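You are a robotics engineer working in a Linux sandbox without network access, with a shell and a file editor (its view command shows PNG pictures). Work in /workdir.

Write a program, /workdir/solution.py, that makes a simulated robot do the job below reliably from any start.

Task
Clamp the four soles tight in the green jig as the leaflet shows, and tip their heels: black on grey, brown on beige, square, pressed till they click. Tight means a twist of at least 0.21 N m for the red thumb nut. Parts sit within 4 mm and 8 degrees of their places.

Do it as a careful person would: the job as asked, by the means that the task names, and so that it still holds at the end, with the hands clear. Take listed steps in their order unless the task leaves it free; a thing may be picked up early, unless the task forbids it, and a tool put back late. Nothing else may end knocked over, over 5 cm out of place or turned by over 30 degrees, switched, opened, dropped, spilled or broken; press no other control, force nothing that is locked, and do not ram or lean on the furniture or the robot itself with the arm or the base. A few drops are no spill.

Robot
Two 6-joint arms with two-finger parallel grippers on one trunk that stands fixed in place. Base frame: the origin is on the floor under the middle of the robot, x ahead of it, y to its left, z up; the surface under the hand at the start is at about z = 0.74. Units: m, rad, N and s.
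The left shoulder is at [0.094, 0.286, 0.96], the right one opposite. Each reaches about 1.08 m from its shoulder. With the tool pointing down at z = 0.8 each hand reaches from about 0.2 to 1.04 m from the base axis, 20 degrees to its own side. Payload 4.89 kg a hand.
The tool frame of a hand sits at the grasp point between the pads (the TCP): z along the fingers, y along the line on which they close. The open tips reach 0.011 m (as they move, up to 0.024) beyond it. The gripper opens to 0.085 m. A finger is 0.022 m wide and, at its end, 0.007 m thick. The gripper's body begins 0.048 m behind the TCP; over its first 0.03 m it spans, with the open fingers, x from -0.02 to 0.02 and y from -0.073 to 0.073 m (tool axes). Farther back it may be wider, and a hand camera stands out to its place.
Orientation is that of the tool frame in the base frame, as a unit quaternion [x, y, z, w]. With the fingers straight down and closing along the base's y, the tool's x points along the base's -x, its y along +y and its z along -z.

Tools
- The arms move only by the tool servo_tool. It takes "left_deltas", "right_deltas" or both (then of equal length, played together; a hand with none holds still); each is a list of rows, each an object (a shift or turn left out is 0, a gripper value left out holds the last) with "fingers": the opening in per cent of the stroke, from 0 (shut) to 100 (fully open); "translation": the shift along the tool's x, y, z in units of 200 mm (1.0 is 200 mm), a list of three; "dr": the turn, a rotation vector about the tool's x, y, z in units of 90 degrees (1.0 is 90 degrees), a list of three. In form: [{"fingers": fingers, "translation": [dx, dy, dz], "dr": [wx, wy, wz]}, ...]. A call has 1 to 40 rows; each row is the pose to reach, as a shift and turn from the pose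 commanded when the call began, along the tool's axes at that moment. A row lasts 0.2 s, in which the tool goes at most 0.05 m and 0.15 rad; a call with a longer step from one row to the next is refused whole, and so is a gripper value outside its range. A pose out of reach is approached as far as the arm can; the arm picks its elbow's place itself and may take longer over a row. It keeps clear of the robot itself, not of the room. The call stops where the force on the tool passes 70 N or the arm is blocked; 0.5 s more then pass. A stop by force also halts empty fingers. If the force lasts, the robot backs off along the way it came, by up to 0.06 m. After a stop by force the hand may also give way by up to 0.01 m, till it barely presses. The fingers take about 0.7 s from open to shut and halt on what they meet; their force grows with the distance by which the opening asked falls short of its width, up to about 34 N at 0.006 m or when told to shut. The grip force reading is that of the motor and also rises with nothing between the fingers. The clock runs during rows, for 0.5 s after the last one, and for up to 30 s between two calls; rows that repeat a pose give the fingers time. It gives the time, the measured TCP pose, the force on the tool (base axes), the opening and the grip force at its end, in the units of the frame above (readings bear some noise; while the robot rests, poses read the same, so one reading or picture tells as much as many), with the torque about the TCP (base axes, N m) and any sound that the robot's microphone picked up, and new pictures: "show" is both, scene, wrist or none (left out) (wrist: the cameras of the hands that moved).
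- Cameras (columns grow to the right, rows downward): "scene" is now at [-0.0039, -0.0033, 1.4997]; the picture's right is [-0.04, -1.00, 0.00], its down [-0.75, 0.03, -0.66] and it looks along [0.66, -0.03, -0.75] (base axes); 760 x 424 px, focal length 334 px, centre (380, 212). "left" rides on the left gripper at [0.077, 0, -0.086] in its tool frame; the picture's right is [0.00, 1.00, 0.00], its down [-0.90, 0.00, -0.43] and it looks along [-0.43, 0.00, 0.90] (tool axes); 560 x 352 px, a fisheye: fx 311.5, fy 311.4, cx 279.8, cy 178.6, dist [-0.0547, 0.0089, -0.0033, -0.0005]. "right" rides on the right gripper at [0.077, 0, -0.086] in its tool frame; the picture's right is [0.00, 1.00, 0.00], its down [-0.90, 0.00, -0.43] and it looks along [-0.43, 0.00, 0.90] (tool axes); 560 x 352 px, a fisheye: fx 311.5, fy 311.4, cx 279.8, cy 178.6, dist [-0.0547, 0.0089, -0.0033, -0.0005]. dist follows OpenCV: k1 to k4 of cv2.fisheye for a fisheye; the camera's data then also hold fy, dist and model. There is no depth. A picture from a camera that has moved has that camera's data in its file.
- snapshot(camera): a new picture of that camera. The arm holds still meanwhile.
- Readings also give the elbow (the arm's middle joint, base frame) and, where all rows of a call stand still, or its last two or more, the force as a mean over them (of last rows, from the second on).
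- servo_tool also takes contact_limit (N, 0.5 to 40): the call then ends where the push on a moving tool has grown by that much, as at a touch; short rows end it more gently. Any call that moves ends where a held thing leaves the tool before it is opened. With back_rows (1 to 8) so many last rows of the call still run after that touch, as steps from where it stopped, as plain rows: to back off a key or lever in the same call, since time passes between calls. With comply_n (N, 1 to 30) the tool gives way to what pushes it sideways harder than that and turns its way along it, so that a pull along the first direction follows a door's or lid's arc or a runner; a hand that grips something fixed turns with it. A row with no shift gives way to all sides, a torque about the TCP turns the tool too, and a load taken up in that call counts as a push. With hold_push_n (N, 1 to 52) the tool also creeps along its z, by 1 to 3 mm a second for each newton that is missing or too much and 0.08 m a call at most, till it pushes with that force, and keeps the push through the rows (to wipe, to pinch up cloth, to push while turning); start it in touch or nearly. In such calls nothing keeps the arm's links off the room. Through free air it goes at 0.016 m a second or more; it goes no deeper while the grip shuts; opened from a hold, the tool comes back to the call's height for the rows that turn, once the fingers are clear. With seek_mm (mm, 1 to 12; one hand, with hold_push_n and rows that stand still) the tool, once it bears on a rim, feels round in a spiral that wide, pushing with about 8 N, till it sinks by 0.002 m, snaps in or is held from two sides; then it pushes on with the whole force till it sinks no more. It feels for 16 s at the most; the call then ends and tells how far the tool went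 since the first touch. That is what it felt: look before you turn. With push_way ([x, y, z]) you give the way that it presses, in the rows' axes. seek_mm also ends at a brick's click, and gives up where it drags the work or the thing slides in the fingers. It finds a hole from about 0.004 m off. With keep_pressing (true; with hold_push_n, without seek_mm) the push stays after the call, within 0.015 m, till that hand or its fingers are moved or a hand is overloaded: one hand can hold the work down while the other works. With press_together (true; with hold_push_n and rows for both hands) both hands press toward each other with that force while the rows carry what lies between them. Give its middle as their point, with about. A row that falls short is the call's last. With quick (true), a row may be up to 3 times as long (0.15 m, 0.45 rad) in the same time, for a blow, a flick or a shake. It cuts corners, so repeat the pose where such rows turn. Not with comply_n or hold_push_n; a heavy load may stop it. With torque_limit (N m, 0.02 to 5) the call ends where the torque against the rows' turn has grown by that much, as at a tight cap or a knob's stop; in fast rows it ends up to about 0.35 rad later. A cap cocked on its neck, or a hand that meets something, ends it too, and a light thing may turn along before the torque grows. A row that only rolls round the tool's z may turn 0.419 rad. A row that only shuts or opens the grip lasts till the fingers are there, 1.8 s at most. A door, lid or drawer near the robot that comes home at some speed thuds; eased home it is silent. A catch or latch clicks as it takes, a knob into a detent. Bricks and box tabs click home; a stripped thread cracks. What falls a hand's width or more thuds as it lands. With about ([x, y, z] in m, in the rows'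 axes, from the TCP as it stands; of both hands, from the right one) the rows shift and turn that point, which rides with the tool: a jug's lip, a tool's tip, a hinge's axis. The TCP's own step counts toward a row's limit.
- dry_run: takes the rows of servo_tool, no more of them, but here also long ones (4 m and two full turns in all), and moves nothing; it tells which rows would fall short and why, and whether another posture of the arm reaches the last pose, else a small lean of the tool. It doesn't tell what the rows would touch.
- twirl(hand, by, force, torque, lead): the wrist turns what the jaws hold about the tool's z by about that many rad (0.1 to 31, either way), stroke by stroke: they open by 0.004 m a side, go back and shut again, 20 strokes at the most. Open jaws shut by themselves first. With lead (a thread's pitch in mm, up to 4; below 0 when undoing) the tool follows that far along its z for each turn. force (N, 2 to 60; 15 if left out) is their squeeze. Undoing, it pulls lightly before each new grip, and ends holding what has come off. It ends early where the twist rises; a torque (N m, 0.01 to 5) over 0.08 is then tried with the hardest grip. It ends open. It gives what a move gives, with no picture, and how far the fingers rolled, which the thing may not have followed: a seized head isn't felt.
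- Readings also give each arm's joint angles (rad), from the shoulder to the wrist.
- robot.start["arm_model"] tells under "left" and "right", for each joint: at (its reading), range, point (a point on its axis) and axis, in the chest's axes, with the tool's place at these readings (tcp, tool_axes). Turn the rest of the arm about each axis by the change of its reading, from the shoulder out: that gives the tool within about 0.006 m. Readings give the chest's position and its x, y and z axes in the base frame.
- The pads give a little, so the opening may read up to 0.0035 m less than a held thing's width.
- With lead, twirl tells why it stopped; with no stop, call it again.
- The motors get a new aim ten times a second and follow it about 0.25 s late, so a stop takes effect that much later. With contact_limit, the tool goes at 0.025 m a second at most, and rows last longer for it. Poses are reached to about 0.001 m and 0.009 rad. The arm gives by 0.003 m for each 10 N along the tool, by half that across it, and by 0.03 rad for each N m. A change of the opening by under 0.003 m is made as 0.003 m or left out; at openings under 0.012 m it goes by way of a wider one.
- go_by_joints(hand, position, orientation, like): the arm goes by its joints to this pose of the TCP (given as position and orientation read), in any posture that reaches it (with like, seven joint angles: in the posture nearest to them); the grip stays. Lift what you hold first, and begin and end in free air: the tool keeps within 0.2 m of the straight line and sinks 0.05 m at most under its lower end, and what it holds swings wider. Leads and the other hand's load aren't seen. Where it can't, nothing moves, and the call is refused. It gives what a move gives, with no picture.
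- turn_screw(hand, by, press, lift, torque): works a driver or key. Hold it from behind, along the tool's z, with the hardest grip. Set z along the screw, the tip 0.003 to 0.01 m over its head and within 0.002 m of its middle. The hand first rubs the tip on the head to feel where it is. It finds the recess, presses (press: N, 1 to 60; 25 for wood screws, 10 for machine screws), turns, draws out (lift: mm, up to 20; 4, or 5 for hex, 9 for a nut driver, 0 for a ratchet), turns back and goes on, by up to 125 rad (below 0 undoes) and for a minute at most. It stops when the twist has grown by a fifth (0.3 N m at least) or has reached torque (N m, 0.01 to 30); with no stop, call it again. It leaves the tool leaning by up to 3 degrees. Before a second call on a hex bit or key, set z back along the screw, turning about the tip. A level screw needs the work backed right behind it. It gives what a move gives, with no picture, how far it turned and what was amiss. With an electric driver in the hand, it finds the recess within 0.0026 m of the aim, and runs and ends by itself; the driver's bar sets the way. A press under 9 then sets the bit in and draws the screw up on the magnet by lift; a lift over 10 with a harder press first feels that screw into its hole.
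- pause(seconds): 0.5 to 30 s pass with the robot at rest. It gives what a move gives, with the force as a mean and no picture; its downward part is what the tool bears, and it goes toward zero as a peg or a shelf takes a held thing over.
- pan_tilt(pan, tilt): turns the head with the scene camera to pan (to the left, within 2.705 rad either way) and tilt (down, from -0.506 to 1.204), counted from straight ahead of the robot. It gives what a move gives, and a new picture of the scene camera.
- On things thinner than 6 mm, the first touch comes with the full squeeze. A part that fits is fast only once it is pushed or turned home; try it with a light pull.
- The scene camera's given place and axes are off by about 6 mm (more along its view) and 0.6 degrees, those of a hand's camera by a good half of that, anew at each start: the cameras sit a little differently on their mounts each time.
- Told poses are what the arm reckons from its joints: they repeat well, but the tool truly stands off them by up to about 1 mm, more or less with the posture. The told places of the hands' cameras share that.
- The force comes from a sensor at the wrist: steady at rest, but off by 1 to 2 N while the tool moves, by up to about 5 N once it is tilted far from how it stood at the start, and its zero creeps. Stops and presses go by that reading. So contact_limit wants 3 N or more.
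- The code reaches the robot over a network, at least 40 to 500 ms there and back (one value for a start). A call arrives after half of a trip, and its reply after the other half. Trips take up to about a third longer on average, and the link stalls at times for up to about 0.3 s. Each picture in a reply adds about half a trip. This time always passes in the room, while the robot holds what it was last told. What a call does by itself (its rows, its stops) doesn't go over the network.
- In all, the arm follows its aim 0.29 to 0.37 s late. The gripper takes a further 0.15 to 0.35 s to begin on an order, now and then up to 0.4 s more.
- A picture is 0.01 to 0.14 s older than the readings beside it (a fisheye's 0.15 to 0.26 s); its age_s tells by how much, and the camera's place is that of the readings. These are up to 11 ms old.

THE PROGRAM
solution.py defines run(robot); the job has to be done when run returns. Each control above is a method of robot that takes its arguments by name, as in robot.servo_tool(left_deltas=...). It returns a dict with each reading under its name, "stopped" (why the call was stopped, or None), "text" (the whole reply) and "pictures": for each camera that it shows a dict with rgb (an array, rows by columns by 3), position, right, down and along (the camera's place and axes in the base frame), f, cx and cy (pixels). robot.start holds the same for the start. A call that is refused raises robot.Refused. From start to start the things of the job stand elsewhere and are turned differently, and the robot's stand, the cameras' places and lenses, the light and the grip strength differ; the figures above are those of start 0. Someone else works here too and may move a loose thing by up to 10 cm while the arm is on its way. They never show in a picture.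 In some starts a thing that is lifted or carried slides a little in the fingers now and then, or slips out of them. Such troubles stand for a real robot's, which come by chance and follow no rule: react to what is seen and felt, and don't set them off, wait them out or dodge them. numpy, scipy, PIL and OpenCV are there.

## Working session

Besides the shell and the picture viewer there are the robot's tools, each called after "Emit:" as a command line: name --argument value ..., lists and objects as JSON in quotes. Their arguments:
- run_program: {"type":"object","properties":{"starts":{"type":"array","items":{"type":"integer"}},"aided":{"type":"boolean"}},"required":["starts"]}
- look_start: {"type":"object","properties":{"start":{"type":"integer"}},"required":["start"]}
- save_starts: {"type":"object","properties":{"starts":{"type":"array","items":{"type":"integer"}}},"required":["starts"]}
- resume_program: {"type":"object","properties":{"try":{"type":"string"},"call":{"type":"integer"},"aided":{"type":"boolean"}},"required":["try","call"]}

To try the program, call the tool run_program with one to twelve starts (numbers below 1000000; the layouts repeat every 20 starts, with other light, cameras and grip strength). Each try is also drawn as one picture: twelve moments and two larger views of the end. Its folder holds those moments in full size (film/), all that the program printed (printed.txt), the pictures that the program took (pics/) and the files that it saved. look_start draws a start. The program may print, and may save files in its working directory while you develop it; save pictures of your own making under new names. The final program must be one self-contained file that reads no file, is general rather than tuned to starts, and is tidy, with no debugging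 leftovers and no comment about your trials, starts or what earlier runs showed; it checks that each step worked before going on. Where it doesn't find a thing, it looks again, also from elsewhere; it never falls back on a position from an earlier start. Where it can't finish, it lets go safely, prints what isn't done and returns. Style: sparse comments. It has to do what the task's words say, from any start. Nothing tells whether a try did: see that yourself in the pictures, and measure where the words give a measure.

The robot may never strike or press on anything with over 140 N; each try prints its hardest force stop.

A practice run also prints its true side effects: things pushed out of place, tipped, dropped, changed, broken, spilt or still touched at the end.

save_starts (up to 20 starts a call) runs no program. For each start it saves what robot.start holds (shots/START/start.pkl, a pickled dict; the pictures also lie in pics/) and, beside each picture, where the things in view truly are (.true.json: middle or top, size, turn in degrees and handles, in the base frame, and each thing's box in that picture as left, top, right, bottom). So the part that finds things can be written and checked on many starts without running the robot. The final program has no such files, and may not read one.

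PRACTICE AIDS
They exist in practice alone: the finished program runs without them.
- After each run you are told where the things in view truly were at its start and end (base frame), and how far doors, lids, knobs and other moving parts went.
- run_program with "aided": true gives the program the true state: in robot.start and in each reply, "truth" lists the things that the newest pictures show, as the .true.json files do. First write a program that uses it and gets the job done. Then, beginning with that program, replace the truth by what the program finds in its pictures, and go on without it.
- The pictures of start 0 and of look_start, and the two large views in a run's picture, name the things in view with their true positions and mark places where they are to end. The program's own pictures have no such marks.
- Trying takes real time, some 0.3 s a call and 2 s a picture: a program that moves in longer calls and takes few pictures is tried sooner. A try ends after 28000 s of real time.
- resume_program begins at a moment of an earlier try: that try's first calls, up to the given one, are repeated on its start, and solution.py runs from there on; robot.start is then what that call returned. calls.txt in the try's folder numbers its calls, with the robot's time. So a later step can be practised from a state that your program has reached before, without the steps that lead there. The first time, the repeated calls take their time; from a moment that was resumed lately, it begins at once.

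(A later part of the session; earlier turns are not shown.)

Emit:
run_program --starts '[111,112,113,114,115,116,117,118,119]' --aided true

```text
start 111: the program ran to its end; ended at 156 s after 39 calls; force stops 0; side effects: none; picture: runs/019_start111/film.png
truly, at the start (base frame, m): left grey sandal sole middle [0.701, 0.365, 0.763], turned -179.0 degrees; right grey sandal sole middle [0.696, -0.164, 0.763], turned 179.0 degrees; left beige sandal sole middle [0.74, 0.508, 0.763], turned 1.0 degrees; right beige sandal sole middle [0.718, -0.268, 0.763], turned -179.0 degrees; clamp bar middle [0.902, 0.132, 0.747], turned -92.0 degrees; red thumb nut middle [0.902, 0.4, 0.749], turned 18.0 degrees; red thumb nut middle [0.899, 0.341, 0.749], turned 84.0 degrees; black peg tip middle [0.91, 0.098, 0.762], turned 8.0 degrees; black peg tip middle [0.987, -0.242, 0.748], turned -3.0 degrees; brown peg tip middle [0.846, 0.061, 0.76], turned -127.0 degrees; brown peg tip middle [0.749, -0.344, 0.748], turned -119.0 degrees; water coupling middle [0.745, 0.625, 0.772], turned 90.0 degrees; seat core middle [0.65, 0.625, 0.748], turned -90.0 degrees; copper sprue bush middle [0.8, 0.625, 0.762], turned -90.0 degrees; drilled holder middle [0.805, 0.625, 0.753], turned -90.0 degrees; guide pillar middle [0.865, 0.625, 0.792], turned -90.0 degrees
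truly, at the end (base frame, m): left grey sandal sole middle [0.701, 0.365, 0.763], turned -179.0 degrees; right grey sandal sole middle [0.696, -0.164, 0.763], turned 179.0 degrees; left beige sandal sole middle [0.74, 0.508, 0.763], turned 1.0 degrees; right beige sandal sole middle [0.718, -0.268, 0.763], turned -179.0 degrees; clamp bar middle [0.902, 0.132, 0.747], turned -92.0 degrees; red thumb nut middle [0.902, 0.4, 0.749], turned 18.0 degrees; red thumb nut middle [0.899, 0.341, 0.749], turned 84.0 degrees; black peg tip middle [0.91, 0.098, 0.762], turned 8.0 degrees; brown peg tip middle [0.846, 0.061, 0.76], turned -127.0 degrees; brown peg tip middle [0.749, -0.344, 0.748], turned -119.0 degrees; seat core middle [0.65, 0.625, 0.748], turned -90.0 degrees; cavity block middle [0.65, 0.702, 0.766], turned -90.0 degrees; brass thumb nut middle [0.63, 0.79, 0.749], turned 90.0 degrees; cavity block middle [0.75, 0.702, 0.766], turned 90.0 degrees; drilled holder middle [0.805, 0.625, 0.753], turned -90.0 degrees; core pin middle [0.63, 0.865, 0.758], turned -90.0 degrees

start 112: the program ran to its end; ended at 140 s after 39 calls; force stops 0; side effects: none; picture: runs/019_start112/film.png
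truly, at the start (base frame, m): left grey sandal sole middle [0.718, 0.413, 0.763], turned -178.0 degrees; right grey sandal sole middle [0.718, -0.113, 0.763], turned 179.0 degrees; left beige sandal sole middle [0.718, 0.519, 0.763], turned 179.0 degrees; right beige sandal sole middle [0.638, -0.249, 0.763], turned 177.0 degrees; clamp bar middle [0.9, 0.15, 0.747], turned -90.0 degrees; red thumb nut middle [0.964, 0.457, 0.749], turned -153.0 degrees; red thumb nut middle [0.726, 0.599, 0.749], turned 90.0 degrees; black peg tip middle [0.809, 0.071, 0.76], turned -97.0 degrees; black peg tip middle [0.739, 0.161, 0.76], turned -86.0 degrees; brown peg tip middle [0.954, -0.099, 0.748], turned -128.0 degrees; brown peg tip middle [0.669, -0.002, 0.76], turned 158.0 degrees; seat core middle [0.65, 0.675, 0.748], turned -90.0 degrees; cavity block middle [0.65, 0.752, 0.766], turned -90.0 degrees; water coupling middle [0.745, 0.675, 0.772], turned 90.0 degrees; copper sprue bush middle [0.8, 0.675, 0.762], turned -90.0 degrees; cavity block middle [0.75, 0.752, 0.766], turned 90.0 degrees
truly, at the end (base frame, m): left grey sandal sole middle [0.718, 0.413, 0.763], turned -178.0 degrees; right grey sandal sole middle [0.718, -0.113, 0.763], turned 179.0 degrees; left beige sandal sole middle [0.718, 0.519, 0.763], turned 179.0 degrees; right beige sandal sole middle [0.638, -0.249, 0.763], turned 177.0 degrees; clamp bar middle [0.9, 0.15, 0.747], turned -90.0 degrees; red thumb nut middle [0.964, 0.457, 0.749], turned -153.0 degrees; red thumb nut middle [0.726, 0.599, 0.749], turned 90.0 degrees; black peg tip middle [0.809, 0.071, 0.76], turned -97.0 degrees; black peg tip middle [0.739, 0.161, 0.76], turned -86.0 degrees; brown peg tip middle [0.669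, -0.002, 0.76], turned 158.0 degrees; seat core middle [0.65, 0.675, 0.748], turned -90.0 degrees; cavity block middle [0.65, 0.752, 0.766], turned -90.0 degrees; water coupling middle [0.745, 0.675, 0.772], turned 90.0 degrees; brass thumb nut middle [0.63, 0.84, 0.749], turned 90.0 degrees; cavity block middle [0.75, 0.752, 0.766], turned 90.0 degrees; copper sprue bush middle [0.8, 0.675, 0.762], turned -90.0 degrees

start 113: the program ran to its end; ended at 141 s after 39 calls; force stops 0; side effects: none; picture: runs/019_start113/film.png
truly, at the start (base frame, m): left grey sandal sole middle [0.613, 0.339, 0.763], turned 178.0 degrees; right grey sandal sole middle [0.608, -0.207, 0.763], turned 177.0 degrees; left beige sandal sole middle [0.698, 0.463, 0.763], turned 5.0 degrees; right beige sandal sole middle [0.632, -0.351, 0.763], turned -5.0 degrees; clamp bar middle [0.851, 0.032, 0.747], turned -90.0 degrees; red thumb nut middle [0.888, 0.412, 0.749], turned 134.0 degrees; red thumb nut middle [0.884, 0.353, 0.749], turned 95.0 degrees; black peg tip middle [0.831, -0.37, 0.748], turned 59.0 degrees; black peg tip middle [0.84, -0.059, 0.762], turned 136.0 degrees; brown peg tip middle [0.931, -0.196, 0.76], turned -25.0 degrees; brown peg tip middle [0.881, -0.287, 0.748], turned -85.0 degrees; seat core middle [0.6, 0.575, 0.748], turned -90.0 degrees; water coupling middle [0.695, 0.575, 0.772], turned 90.0 degrees; cavity block middle [0.6, 0.652, 0.766], turned -90.0 degrees; copper sprue bush middle [0.75, 0.575, 0.762], turned -90.0 degrees; drilled holder middle [0.755, 0.575, 0.753], turned -90.0 degrees
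truly, at the end (base frame, m): left grey sandal sole middle [0.613, 0.339, 0.763], turned 178.0 degrees; right grey sandal sole middle [0.608, -0.207, 0.763], turned 177.0 degrees; left beige sandal sole middle [0.698, 0.463, 0.763], turned 5.0 degrees; right beige sandal sole middle [0.632, -0.351, 0.763], turned -5.0 degrees; clamp bar middle [0.851, 0.032, 0.747], turned -90.0 degrees; red thumb nut middle [0.888, 0.412, 0.749], turned 134.0 degrees; red thumb nut middle [0.884, 0.353, 0.749], turned 95.0 degrees; black peg tip middle [0.831, -0.37, 0.748], turned 59.0 degrees; black peg tip middle [0.84, -0.059, 0.762], turned 136.0 degrees; brown peg tip middle [0.881, -0.287, 0.748], turned -85.0 degrees; seat core middle [0.6, 0.575, 0.748], turned -90.0 degrees; cavity block middle [0.6, 0.652, 0.766], turned -90.0 degrees; water coupling middle [0.695, 0.575, 0.772], turned 90.0 degrees; brass thumb nut middle [0.58, 0.74, 0.749], turned 90.0 degrees; cavity block middle [0.7, 0.652, 0.766], turned 90.0 degrees; copper sprue bush middle [0.75, 0.575, 0.762], turned -90.0 degrees

start 114: the program ran to its end; ended at 140 s after 39 calls; force stops 0; side effects: none; picture: runs/019_start114/film.png
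truly, at the start (base frame, m): left grey sandal sole middle [0.618, 0.213, 0.763], turned -178.0 degrees; right grey sandal sole middle [0.609, -0.315, 0.763], turned 177.0 degrees; left beige sandal sole middle [0.604, 0.352, 0.763], turned -164.0 degrees; right beige sandal sole middle [0.624, -0.452, 0.763], turned 4.0 degrees; clamp bar middle [0.8, -0.05, 0.747], turned -90.0 degrees; red thumb nut middle [0.87, 0.398, 0.749], turned 43.0 degrees; red thumb nut middle [0.907, 0.225, 0.749], turned 144.0 degrees; black peg tip middle [0.714, -0.148, 0.76], turned -174.0 degrees; black peg tip middle [0.592, -0.199, 0.76], turned -58.0 degrees; brown peg tip middle [0.81, -0.069, 0.762], turned 79.0 degrees; brown peg tip middle [0.858, -0.42, 0.748], turned -126.0 degrees; tip holder middle [0.805, -0.365, 0.753], turned -90.0 degrees; guide pillar middle [0.765, 0.475, 0.792], turned -90.0 degrees; water coupling middle [0.645, 0.475, 0.772], turned 90.0 degrees; copper sprue bush middle [0.7, 0.475, 0.762], turned -90.0 degrees; drilled holder middle [0.705, 0.475, 0.753], turned -90.0 degrees
truly, at the end (base frame, m): left grey sandal sole middle [0.618, 0.213, 0.763], turned -178.0 degrees; right grey sandal sole middle [0.609, -0.315, 0.763], turned 177.0 degrees; left beige sandal sole middle [0.604, 0.352, 0.763], turned -164.0 degrees; right beige sandal sole middle [0.624, -0.452, 0.763], turned 4.0 degrees; clamp bar middle [0.8, -0.05, 0.747], turned -90.0 degrees; red thumb nut middle [0.87, 0.398, 0.749], turned 43.0 degrees; red thumb nut middle [0.907, 0.225, 0.749], turned 144.0 degrees; black peg tip middle [0.714, -0.148, 0.76], turned -174.0 degrees; black peg tip middle [0.592, -0.199, 0.76], turned -58.0 degrees; brown peg tip middle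 [0.81, -0.069, 0.762], turned 79.0 degrees; brown peg tip middle [0.858, -0.42, 0.748], turned -126.0 degrees; cavity block middle [0.55, 0.552, 0.766], turned -90.0 degrees; brass thumb nut middle [0.53, 0.64, 0.749], turned 90.0 degrees; seat core middle [0.55, 0.475, 0.748], turned -90.0 degrees; water coupling middle [0.645, 0.475, 0.772], turned 90.0 degrees; core pin middle [0.53, 0.715, 0.758], turned -90.0 degrees

start 115: the program ran to its end; ended at 153 s after 39 calls; force stops 0; side effects: none; picture: runs/019_start115/film.png
truly, at the start (base frame, m): left grey sandal sole middle [0.591, 0.128, 0.763], turned 173.0 degrees; right grey sandal sole middle [0.609, -0.407, 0.763], turned 178.0 degrees; left beige sandal sole middle [0.566, 0.265, 0.763], turned 1.0 degrees; right beige sandal sole middle [0.553, -0.525, 0.763], turned 177.0 degrees; clamp bar middle [0.797, -0.082, 0.747], turned 95.0 degrees; red thumb nut middle [0.897, 0.159, 0.749], turned 134.0 degrees; red thumb nut middle [0.805, 0.279, 0.749], turned 90.0 degrees; black peg tip middle [0.671, -0.197, 0.76], turned 153.0 degrees; black peg tip middle [0.727, -0.224, 0.76], turned 96.0 degrees; brown peg tip middle [0.901, -0.534, 0.748], turned -34.0 degrees; brown peg tip middle [0.777, -0.283, 0.748], turned 178.0 degrees; seat core middle [0.55, 0.375, 0.748], turned -90.0 degrees; water coupling middle [0.645, 0.375, 0.772], turned 90.0 degrees; copper sprue bush middle [0.7, 0.375, 0.762], turned -90.0 degrees; cavity block middle [0.55, 0.452, 0.766], turned -90.0 degrees; drilled holder middle [0.705, 0.375, 0.753], turned -90.0 degrees
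truly, at the end (base frame, m): left grey sandal sole middle [0.591, 0.128, 0.763], turned 173.0 degrees; right grey sandal sole middle [0.609, -0.407, 0.763], turned 178.0 degrees; left beige sandal sole middle [0.566, 0.265, 0.763], turned 1.0 degrees; right beige sandal sole middle [0.553, -0.525, 0.763], turned 177.0 degrees; clamp bar middle [0.797, -0.082, 0.747], turned 95.0 degrees; red thumb nut middle [0.897, 0.159, 0.749], turned 134.0 degrees; red thumb nut middle [0.805, 0.279, 0.749], turned 90.0 degrees; black peg tip middle [0.671, -0.197, 0.76], turned 153.0 degrees; black peg tip middle [0.727, -0.224, 0.76], turned 96.0 degrees; brown peg tip middle [0.901, -0.534, 0.748], turned -34.0 degrees; brown peg tip middle [0.777, -0.283, 0.748], turned 178.0 degrees; brass thumb nut middle [0.53, 0.54, 0.749], turned 90.0 degrees; core pin middle [0.53, 0.615, 0.758], turned -90.0 degrees; cavity block middle [0.55, 0.452, 0.766], turned -90.0 degrees; seat core middle [0.55, 0.375, 0.748], turned -90.0 degrees; cavity block middle [0.65, 0.452, 0.766], turned 90.0 degrees

start 116: the program ran to its end; ended at 139 s after 39 calls; force stops 0; side effects: none; picture: runs/019_start116/film.png
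truly, at the start (base frame, m): left grey sandal sole middle [0.709, 0.219, 0.763], turned 180.0 degrees; right grey sandal sole middle [0.723, -0.305, 0.763], turned 179.0 degrees; left beige sandal sole middle [0.725, 0.349, 0.763], turned 6.0 degrees; right beige sandal sole middle [0.722, -0.422, 0.763], turned -174.0 degrees; clamp bar middle [0.9, -0.032, 0.747], turned -89.0 degrees; red thumb nut middle [1.004, 0.27, 0.749], turned -75.0 degrees; red thumb nut middle [0.967, 0.209, 0.749], turned 154.0 degrees; black peg tip middle [0.959, -0.476, 0.748], turned 153.0 degrees; black peg tip middle [0.914, -0.409, 0.76], turned -147.0 degrees; brown peg tip middle [0.893, -0.507, 0.748], turned 64.0 degrees; brown peg tip middle [0.853, -0.107, 0.76], turned 130.0 degrees; water coupling middle [0.745, 0.475, 0.772], turned 90.0 degrees; seat core middle [0.65, 0.475, 0.748], turned -90.0 degrees; copper sprue bush middle [0.8, 0.475, 0.762], turned -90.0 degrees; guide pillar middle [0.865, 0.475, 0.792], turned -90.0 degrees; cavity block middle [0.65, 0.552, 0.766], turned -90.0 degrees
truly, at the end (base frame, m): left grey sandal sole middle [0.709, 0.219, 0.763], turned 180.0 degrees; right grey sandal sole middle [0.723, -0.305, 0.763], turned 179.0 degrees; left beige sandal sole middle [0.725, 0.349, 0.763], turned 6.0 degrees; right beige sandal sole middle [0.722, -0.422, 0.763], turned -174.0 degrees; clamp bar middle [0.9, -0.032, 0.747], turned -89.0 degrees; red thumb nut middle [1.004, 0.27, 0.749], turned -75.0 degrees; red thumb nut middle [0.967, 0.209, 0.749], turned 154.0 degrees; black peg tip middle [0.959, -0.476, 0.748], turned 153.0 degrees; black peg tip middle [0.914, -0.409, 0.76], turned -147.0 degrees; brown peg tip middle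 [0.893, -0.507, 0.748], turned 64.0 degrees; brown peg tip middle [0.853, -0.107, 0.76], turned 130.0 degrees; cavity block middle [0.65, 0.552, 0.766], turned -90.0 degrees; brass thumb nut middle [0.63, 0.64, 0.749], turned 90.0 degrees; seat core middle [0.65, 0.475, 0.748], turned -90.0 degrees; core pin middle [0.63, 0.715, 0.758], turned -90.0 degrees; water coupling middle [0.745, 0.475, 0.772], turned 90.0 degrees

start 117: the program ran to its end; ended at 140 s after 39 calls; force stops 0; side effects: none; picture: runs/019_start117/film.png
truly, at the start (base frame, m): left grey sandal sole middle [0.62, 0.319, 0.763], turned 179.0 degrees; right grey sandal sole middle [0.606, -0.212, 0.763], turned 179.0 degrees; left beige sandal sole middle [0.575, 0.447, 0.763], turned 176.0 degrees; right beige sandal sole middle [0.557, -0.347, 0.763], turned 179.0 degrees; clamp bar middle [0.801, 0.074, 0.747], turned -87.0 degrees; red thumb nut middle [0.782, 0.396, 0.749], turned 11.0 degrees; red thumb nut middle [0.893, 0.466, 0.749], turned -102.0 degrees; black peg tip middle [0.861, -0.394, 0.748], turned -47.0 degrees; black peg tip middle [0.854, -0.289, 0.748], turned 4.0 degrees; brown peg tip middle [0.81, -0.037, 0.762], turned -19.0 degrees; brown peg tip middle [0.599, 0.015, 0.76], turned 132.0 degrees; water coupling middle [0.645, 0.575, 0.772], turned 90.0 degrees; copper sprue bush middle [0.7, 0.575, 0.762], turned -90.0 degrees; guide pillar middle [0.765, 0.575, 0.792], turned -90.0 degrees; drilled holder middle [0.705, 0.575, 0.753], turned -90.0 degrees; seat core middle [0.55, 0.575, 0.748], turned -90.0 degrees
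truly, at the end (base frame, m): left grey sandal sole middle [0.62, 0.319, 0.763], turned 179.0 degrees; right grey sandal sole middle [0.606, -0.212, 0.763], turned 179.0 degrees; left beige sandal sole middle [0.575, 0.447, 0.763], turned 176.0 degrees; right beige sandal sole middle [0.557, -0.347, 0.763], turned 179.0 degrees; clamp bar middle [0.801, 0.074, 0.747], turned -87.0 degrees; red thumb nut middle [0.782, 0.396, 0.749], turned 11.0 degrees; red thumb nut middle [0.893, 0.466, 0.749], turned -102.0 degrees; black peg tip middle [0.861, -0.394, 0.748], turned -47.0 degrees; black peg tip middle [0.854, -0.289, 0.748], turned 4.0 degrees; brown peg tip middle [0.81, -0.037, 0.762], turned -19.0 degrees; brown peg tip middle [0.599, 0.015, 0.76], turned 132.0 degrees; seat core middle [0.55, 0.575, 0.748], turned -90.0 degrees; cavity block middle [0.55, 0.652, 0.766], turned -90.0 degrees; water coupling middle [0.645, 0.575, 0.772], turned 90.0 degrees; brass thumb nut middle [0.53, 0.74, 0.749], turned 90.0 degrees; cavity block middle [0.65, 0.652, 0.766], turned 90.0 degrees

start 118: the program ran to its end; ended at 145 s after 39 calls; force stops 0; side effects: none; picture: runs/019_start118/film.png
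truly, at the start (base frame, m): left grey sandal sole middle [0.593, 0.214, 0.763], turned -178.0 degrees; right grey sandal sole middle [0.618, -0.313, 0.763], turned 179.0 degrees; left beige sandal sole middle [0.514, 0.369, 0.763], turned -3.0 degrees; right beige sandal sole middle [0.507, -0.442, 0.763], turned 3.0 degrees; clamp bar middle [0.801, -0.037, 0.747], turned -91.0 degrees; red thumb nut middle [0.911, 0.211, 0.749], turned -138.0 degrees; red thumb nut middle [0.766, 0.281, 0.749], turned 25.0 degrees; black peg tip middle [0.717, -0.137, 0.76], turned 93.0 degrees; black peg tip middle [0.665, -0.121, 0.76], turned -12.0 degrees; brown peg tip middle [0.869, -0.403, 0.748], turned -34.0 degrees; brown peg tip middle [0.815, -0.244, 0.748], turned -46.0 degrees; guide pillar middle [0.765, 0.475, 0.792], turned -90.0 degrees; water coupling middle [0.645, 0.475, 0.772], turned 90.0 degrees; copper sprue bush middle [0.7, 0.475, 0.762], turned -90.0 degrees; drilled holder middle [0.705, 0.475, 0.753], turned -90.0 degrees; cavity block middle [0.65, 0.552, 0.766], turned 90.0 degrees
truly, at the end (base frame, m): left grey sandal sole middle [0.593, 0.214, 0.763], turned -178.0 degrees; right grey sandal sole middle [0.618, -0.313, 0.763], turned 179.0 degrees; left beige sandal sole middle [0.514, 0.369, 0.763], turned -3.0 degrees; right beige sandal sole middle [0.507, -0.442, 0.763], turned 3.0 degrees; clamp bar middle [0.801, -0.037, 0.747], turned -91.0 degrees; red thumb nut middle [0.911, 0.211, 0.749], turned -138.0 degrees; red thumb nut middle [0.766, 0.281, 0.749], turned 25.0 degrees; black peg tip middle [0.717, -0.137, 0.76], turned 93.0 degrees; black peg tip middle [0.665, -0.121, 0.76], turned -12.0 degrees; brown peg tip middle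 [0.869, -0.403, 0.748], turned -34.0 degrees; cavity block middle [0.55, 0.552, 0.766], turned -90.0 degrees; brass thumb nut middle [0.53, 0.64, 0.749], turned 90.0 degrees; seat core middle [0.55, 0.475, 0.748], turned -90.0 degrees; water coupling middle [0.645, 0.475, 0.772], turned 90.0 degrees; core pin middle [0.53, 0.715, 0.758], turned -90.0 degrees; cavity block middle [0.65, 0.552, 0.766], turned 90.0 degrees

start 119: the program ran to its end; ended at 154 s after 39 calls; force stops 0; side effects: none; picture: runs/019_start119/film.png
truly, at the start (base frame, m): left grey sandal sole middle [0.668, 0.213, 0.763], turned -178.0 degrees; right grey sandal sole middle [0.633, -0.314, 0.763], turned 179.0 degrees; left beige sandal sole middle [0.578, 0.355, 0.763], turned -178.0 degrees; right beige sandal sole middle [0.583, -0.442, 0.763], turned -172.0 degrees; clamp bar middle [0.845, -0.008, 0.747], turned -92.0 degrees; red thumb nut middle [0.76, 0.353, 0.749], turned 29.0 degrees; red thumb nut middle [0.898, 0.248, 0.749], turned 128.0 degrees; black peg tip middle [0.732, -0.046, 0.76], turned -151.0 degrees; black peg tip middle [0.811, -0.496, 0.76], turned -62.0 degrees; brown peg tip middle [0.807, -0.341, 0.748], turned -147.0 degrees; brown peg tip middle [0.78, -0.147, 0.76], turned 60.0 degrees; tip holder middle [0.808, -0.426, 0.753], turned -97.0 degrees; seat core middle [0.6, 0.475, 0.748], turned -90.0 degrees; water coupling middle [0.695, 0.475, 0.772], turned 90.0 degrees
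truly, at the end (base frame, m): left grey sandal sole middle [0.668, 0.213, 0.763], turned -178.0 degrees; right grey sandal sole middle [0.633, -0.314, 0.763], turned 179.0 degrees; left beige sandal sole middle [0.578, 0.355, 0.763], turned -178.0 degrees; right beige sandal sole middle [0.583, -0.442, 0.763], turned -172.0 degrees; clamp bar middle [0.845, -0.008, 0.747], turned -92.0 degrees; red thumb nut middle [0.76, 0.353, 0.749], turned 29.0 degrees; red thumb nut middle [0.898, 0.248, 0.749], turned 128.0 degrees; black peg tip middle [0.732, -0.046, 0.76], turned -151.0 degrees; black peg tip middle [0.811, -0.496, 0.76], turned -62.0 degrees; brown peg tip middle [0.807, -0.341, 0.748], turned -147.0 degrees; brown peg tip middle [0.78, -0.147, 0.76], turned 60.0 degrees; cavity block middle [0.6, 0.552, 0.766], turned -90.0 degrees; brass thumb nut middle [0.58, 0.64, 0.749], turned 90.0 degrees; seat core middle [0.6, 0.475, 0.748], turned -90.0 degrees; core pin middle [0.58, 0.715, 0.758], turned -90.0 degrees; water coupling middle [0.695, 0.475, 0.772], turned 90.0 degrees
```

```bash
cd /workdir; ls; ls src dev runs
```

```text
__pycache__
corr0.pkl
dev
pics
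runs
shots
solution.py
src
start0
summ.py
t1.py
v
dev:
base0.py
build.sh
cam0.py
dmont.py
exp_build.py
exp_data.py
exp_hand.py
exp_nut.py
exp_tip.py
lib.py
meas.py
merged.py
mont.py
off.json

runs:
002_start0
003_start0
004_start0
005_start0
006_start0
007_start0
008_start0
008_start17
008_start3
009_start0
010_start0
011_start0
012_start20
013_start40
013_start60
014_start60
015_start60
016_start0
017_start100
018_start101
018_start102
018_start103
018_start104
018_start105
018_start106
018_start107
018_start108
018_start109
018_start110
019_start111
019_start112
019_start113
019_start114
019_start115
019_start116
019_start117
019_start118
019_start119

src:
a_base.py
a_models.py
b_view.py
d_arm.py
e_terrain.py
```

```bash
cd /workdir; cat src/a_base.py src/a_models.py src/b_view.py
```

```text
"""Clamp four soles in the green jig and tip their heels, as the leaflet shows."""
import itertools
import math

import cv2
import numpy as np
from scipy.optimize import least_squares
from scipy.spatial.transform import Rotation

TABLE = 0.74
UP = np.array([0.0, 0.0, 1.0])
FULL_OPENING = 0.085


class Trouble(Exception):
    """A step went wrong; it is looked at afresh and tried again."""


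# ---------------------------------------------------------------- geometry

def turned(vector):
    return cv2.Rodrigues(np.asarray(vector, float))[0]


def turn_of(matrix):
    return Rotation.from_matrix(matrix[:3, :3]).as_rotvec()


def rigid(turn, place):
    pose = np.eye(4)
    pose[:3, :3], pose[:3, 3] = turn, place
    return pose


def placed(place, yaw=0.0, pitch=0.0, roll=0.0):
    return rigid(turned([0, 0, yaw]) @ turned([0, pitch, 0]) @ turned([roll, 0, 0]), place)


def shifted(pose, by):
    return rigid(pose[:3, :3], pose[:3, 3] + by)


def inverse(pose):
    return rigid(pose[:3, :3].T, -pose[:3, :3].T @ pose[:3, 3])


def apply(pose, points):
    return np.asarray(points, float) @ pose[:3, :3].T + pose[:3, 3]


def heading(pose):
    return math.atan2(pose[1, 0], pose[0, 0])


def tilt(pose):
    return math.acos(np.clip(pose[2, 2], -1, 1))


def wrapped(angle, period=2 * math.pi):
    return (angle + period / 2) % period - period / 2


def apart(a, b):
    return math.hypot(a[0] - b[0], a[1] - b[1])


def box(x, y, z):
    return np.array(list(itertools.product(x, y, z)), float)


def circle(centre, radius, count=16):
    angles = np.arange(count) * 2 * math.pi / count
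    return centre + radius * np.stack([np.cos(angles), np.sin(angles), 0 * angles], 1)


def cylinder(x, y, radius, z, count=16):
    return np.vstack([circle(np.array([x, y, level]), radius, count) for level in z])


def skin(corners, spacing):
    """Points on the faces of the box round these corners."""
    ticks = [np.linspace(low, high, math.ceil((high - low) / spacing) + 1)
             for low, high in zip(corners.min(0), corners.max(0))]
    points = np.stack(np.meshgrid(*ticks), -1).reshape(-1, 3)
    return points[((points == corners.min(0)) | (points == corners.max(0))).any(1)]


DOWN = placed([0, 0, 0], pitch=math.pi)


def tool_pose(place, yaw=0.0, pitch=0.0, roll=0.0):
    """Fingers down; at yaw 0 the camera is on the robot's side, and a positive pitch lowers it."""
    return placed(place, yaw, -pitch, roll) @ DOWN


def tool_angles(pose):
    return Rotation.from_matrix((pose @ DOWN)[:3, :3]).as_euler("ZYX") * [1, -1, 1]


def finger_reach(opening):
    """How far the finger ends stand beyond the grasp point."""
    return math.sqrt(0.05749 ** 2 - (opening / 2 - 0.0055) ** 2) - 0.033


def hand_points(opening):
    inner, end = opening / 2, finger_reach(opening)
    parts = [skin(box((-0.02, 0.02), (-0.045, 0.045), (-0.1, -0.048)), 0.008),
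             cylinder(0, 0, 0.04, np.arange(-0.29, -0.095, 0.01), 24),
             skin(box((-0.057, -0.036), (-0.018, 0.018), (-0.122, -0.082)), 0.01),
             skin(box((0.04, 0.099), (-0.02, 0.02), (-0.12, -0.08)), 0.01)]
    for side in (1, -1):
        finger = [skin(box((-0.011, 0.011), (inner, inner + 0.007), (end - 0.007, end)), 0.003),
                  skin(box((-0.011, 0.011), (inner, inner + 0.012), (end - 0.04, end - 0.007)), 0.005),
                  skin(box((-0.016, 0.016), (inner, inner + 0.032), (end - 0.062, end - 0.04)), 0.007),
                  skin(box((-0.02, 0.02), (0.04, 0.06), (-0.095, end - 0.062)), 0.008),
                  skin(box((-0.012, 0.012), (0.06, 0.073), (-0.095, end - 0.08)), 0.008)]
        parts += [points * [1, side, 1] for points in finger]
    return np.vstack(parts)


# ---------------------------------------------------------------- the kit
# The jig's frame lies on its plate between the studs, x toward the heels.

PLATE = 0.012
SLOTS = (0.1425, 0.0475, -0.0475, -0.1425)
STUDS = (0.095, -0.095)
STUD_HEIGHT = 0.042
JIG_SOLIDS = ([box((-0.172, 0.103), (-0.19, 0.19), (-PLATE, 0)), box((-0.171, -0.142), (-0.185, 0.185), (0, 0.011))]
              + [cylinder(x, slot + y, 0.004, (0, 0.011))
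                 for slot in SLOTS for x, y in ((0.058, 0.03), (0.058, -0.03), (0.092, 0))]
              + [cylinder(0, y, radius, (0, top)) for y in STUDS for radius, top in ((0.009, 0.012), (0.004, STUD_HEIGHT))])

# A sole's frame lies under its middle, x toward the heel; the others lie in the middle of the body or head.
SOLIDS = {
    "sole": [box((-0.126, 0.005), (-0.043, 0.043), (0, 0.016)), box((0.005, 0.126), (-0.026, 0.026), (0, 0.016)),
             cylinder(0.1, 0, 0.024, (0, 0.028)), box((0.097, 0.114), (-0.0085, 0.0085), (0, 0.046))],
    "bar": [box((-0.175, 0.175), (-0.012, 0.012), (-0.007, 0.007))],
    "nut": [cylinder(0, 0, 0.015, (-0.0095, 0.0095), 24)],
    "tip": [box((-0.009, 0.009), (-0.009, 0.009), (-0.0025, 0.0025)), cylinder(0, 0, 0.0015, (-0.0145, 0), 8)],
    "holder": [box((-0.08, 0.08), (-0.02, 0.02), (-0.006, 0.006))]
              + [cylinder(x, 0, 0.005, (0, 0.02)) for x in (-0.051, -0.017, 0.017, 0.051)],
    "leaflet": [box((0.193 * part, 0.2), (-0.21, 0.21), (0, 0.265 * (part + 0.025))) for part in np.arange(0, 1, 0.025)],
}


# ---------------------------------------------------------------- cameras

def picture_axes(picture):
    u, _, vt = np.linalg.svd(np.array([picture["right"], picture["down"], picture["along"]], float).T)
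    return u @ vt


class Lens:
    """Where a hand's camera sits: a shift from the grasp point and a small turn, in the camera's axes."""

    def __init__(self, picture, grasp_point):
        self.told = np.r_[(picture["position"] - np.array(grasp_point)) @ picture_axes(picture), 0, 0, 0]
        self.mount = self.told.copy()


class View:
    def __init__(self, picture, lens=None, tool=None, opening=0.0):
        self.rgb = picture["rgb"].astype(np.float32)
        self.focus = np.array([picture["f"], picture.get("fy", picture["f"])])
        self.centre = np.array([picture["cx"], picture["cy"]])
        self.bend = picture.get("dist")
        self.told = rigid(picture_axes(picture), picture["position"] if lens is None else tool[:3, 3])
        self.lens, self.tool, self.opening = lens, tool, opening
        self.place()

    def place(self):
        mount = np.zeros(6) if self.lens is None else self.lens.mount
        self.pose = self.told @ rigid(turned(mount[3:]), mount[:3])
        self.eye = self.pose[:3, 3]

    def bent(self, angle):
        return np.polyval([*self.bend[::-1], 1], angle * angle)

    def project(self, points):
        local = (np.asarray(points, float) - self.eye) @ self.pose[:3, :3]
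        if self.bend is None:
            scale = 1 / np.maximum(local[..., 2], 1e-6)
        else:
            across = np.hypot(local[..., 0], local[..., 1]) + 1e-12
            angle = np.minimum(np.arctan2(across, local[..., 2]), 1.4)
            scale = angle * self.bent(angle) / across
        return self.centre + self.focus * local[..., :2] * scale[..., None]

    def ray(self, pixels):
        flat = (np.asarray(pixels, float) - self.centre) / self.focus
        depth = np.ones(flat.shape[:-1] + (1,))
        if self.bend is not None:
            angle = across = np.linalg.norm(flat, axis=-1, keepdims=True) + 1e-12
            for _ in range(6):
                angle = np.minimum(across / self.bent(angle), 1.4)
            depth = across / np.tan(angle)
        rays = np.concatenate([flat, depth], -1) @ self.pose[:3, :3].T
        return rays / np.linalg.norm(rays, axis=-1, keepdims=True)

    def on_level(self, pixels, height):
        rays = self.ray(pixels)
        return self.eye + rays * ((height - self.eye[2]) / np.minimum(rays[..., 2:], -1e-3))

    def sample(self, layer, pixels):
        pixels = np.clip(pixels, -9, 9999).astype(np.float32)
        return cv2.remap(layer, pixels[..., 0], pixels[..., 1], cv2.INTER_LINEAR)
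```

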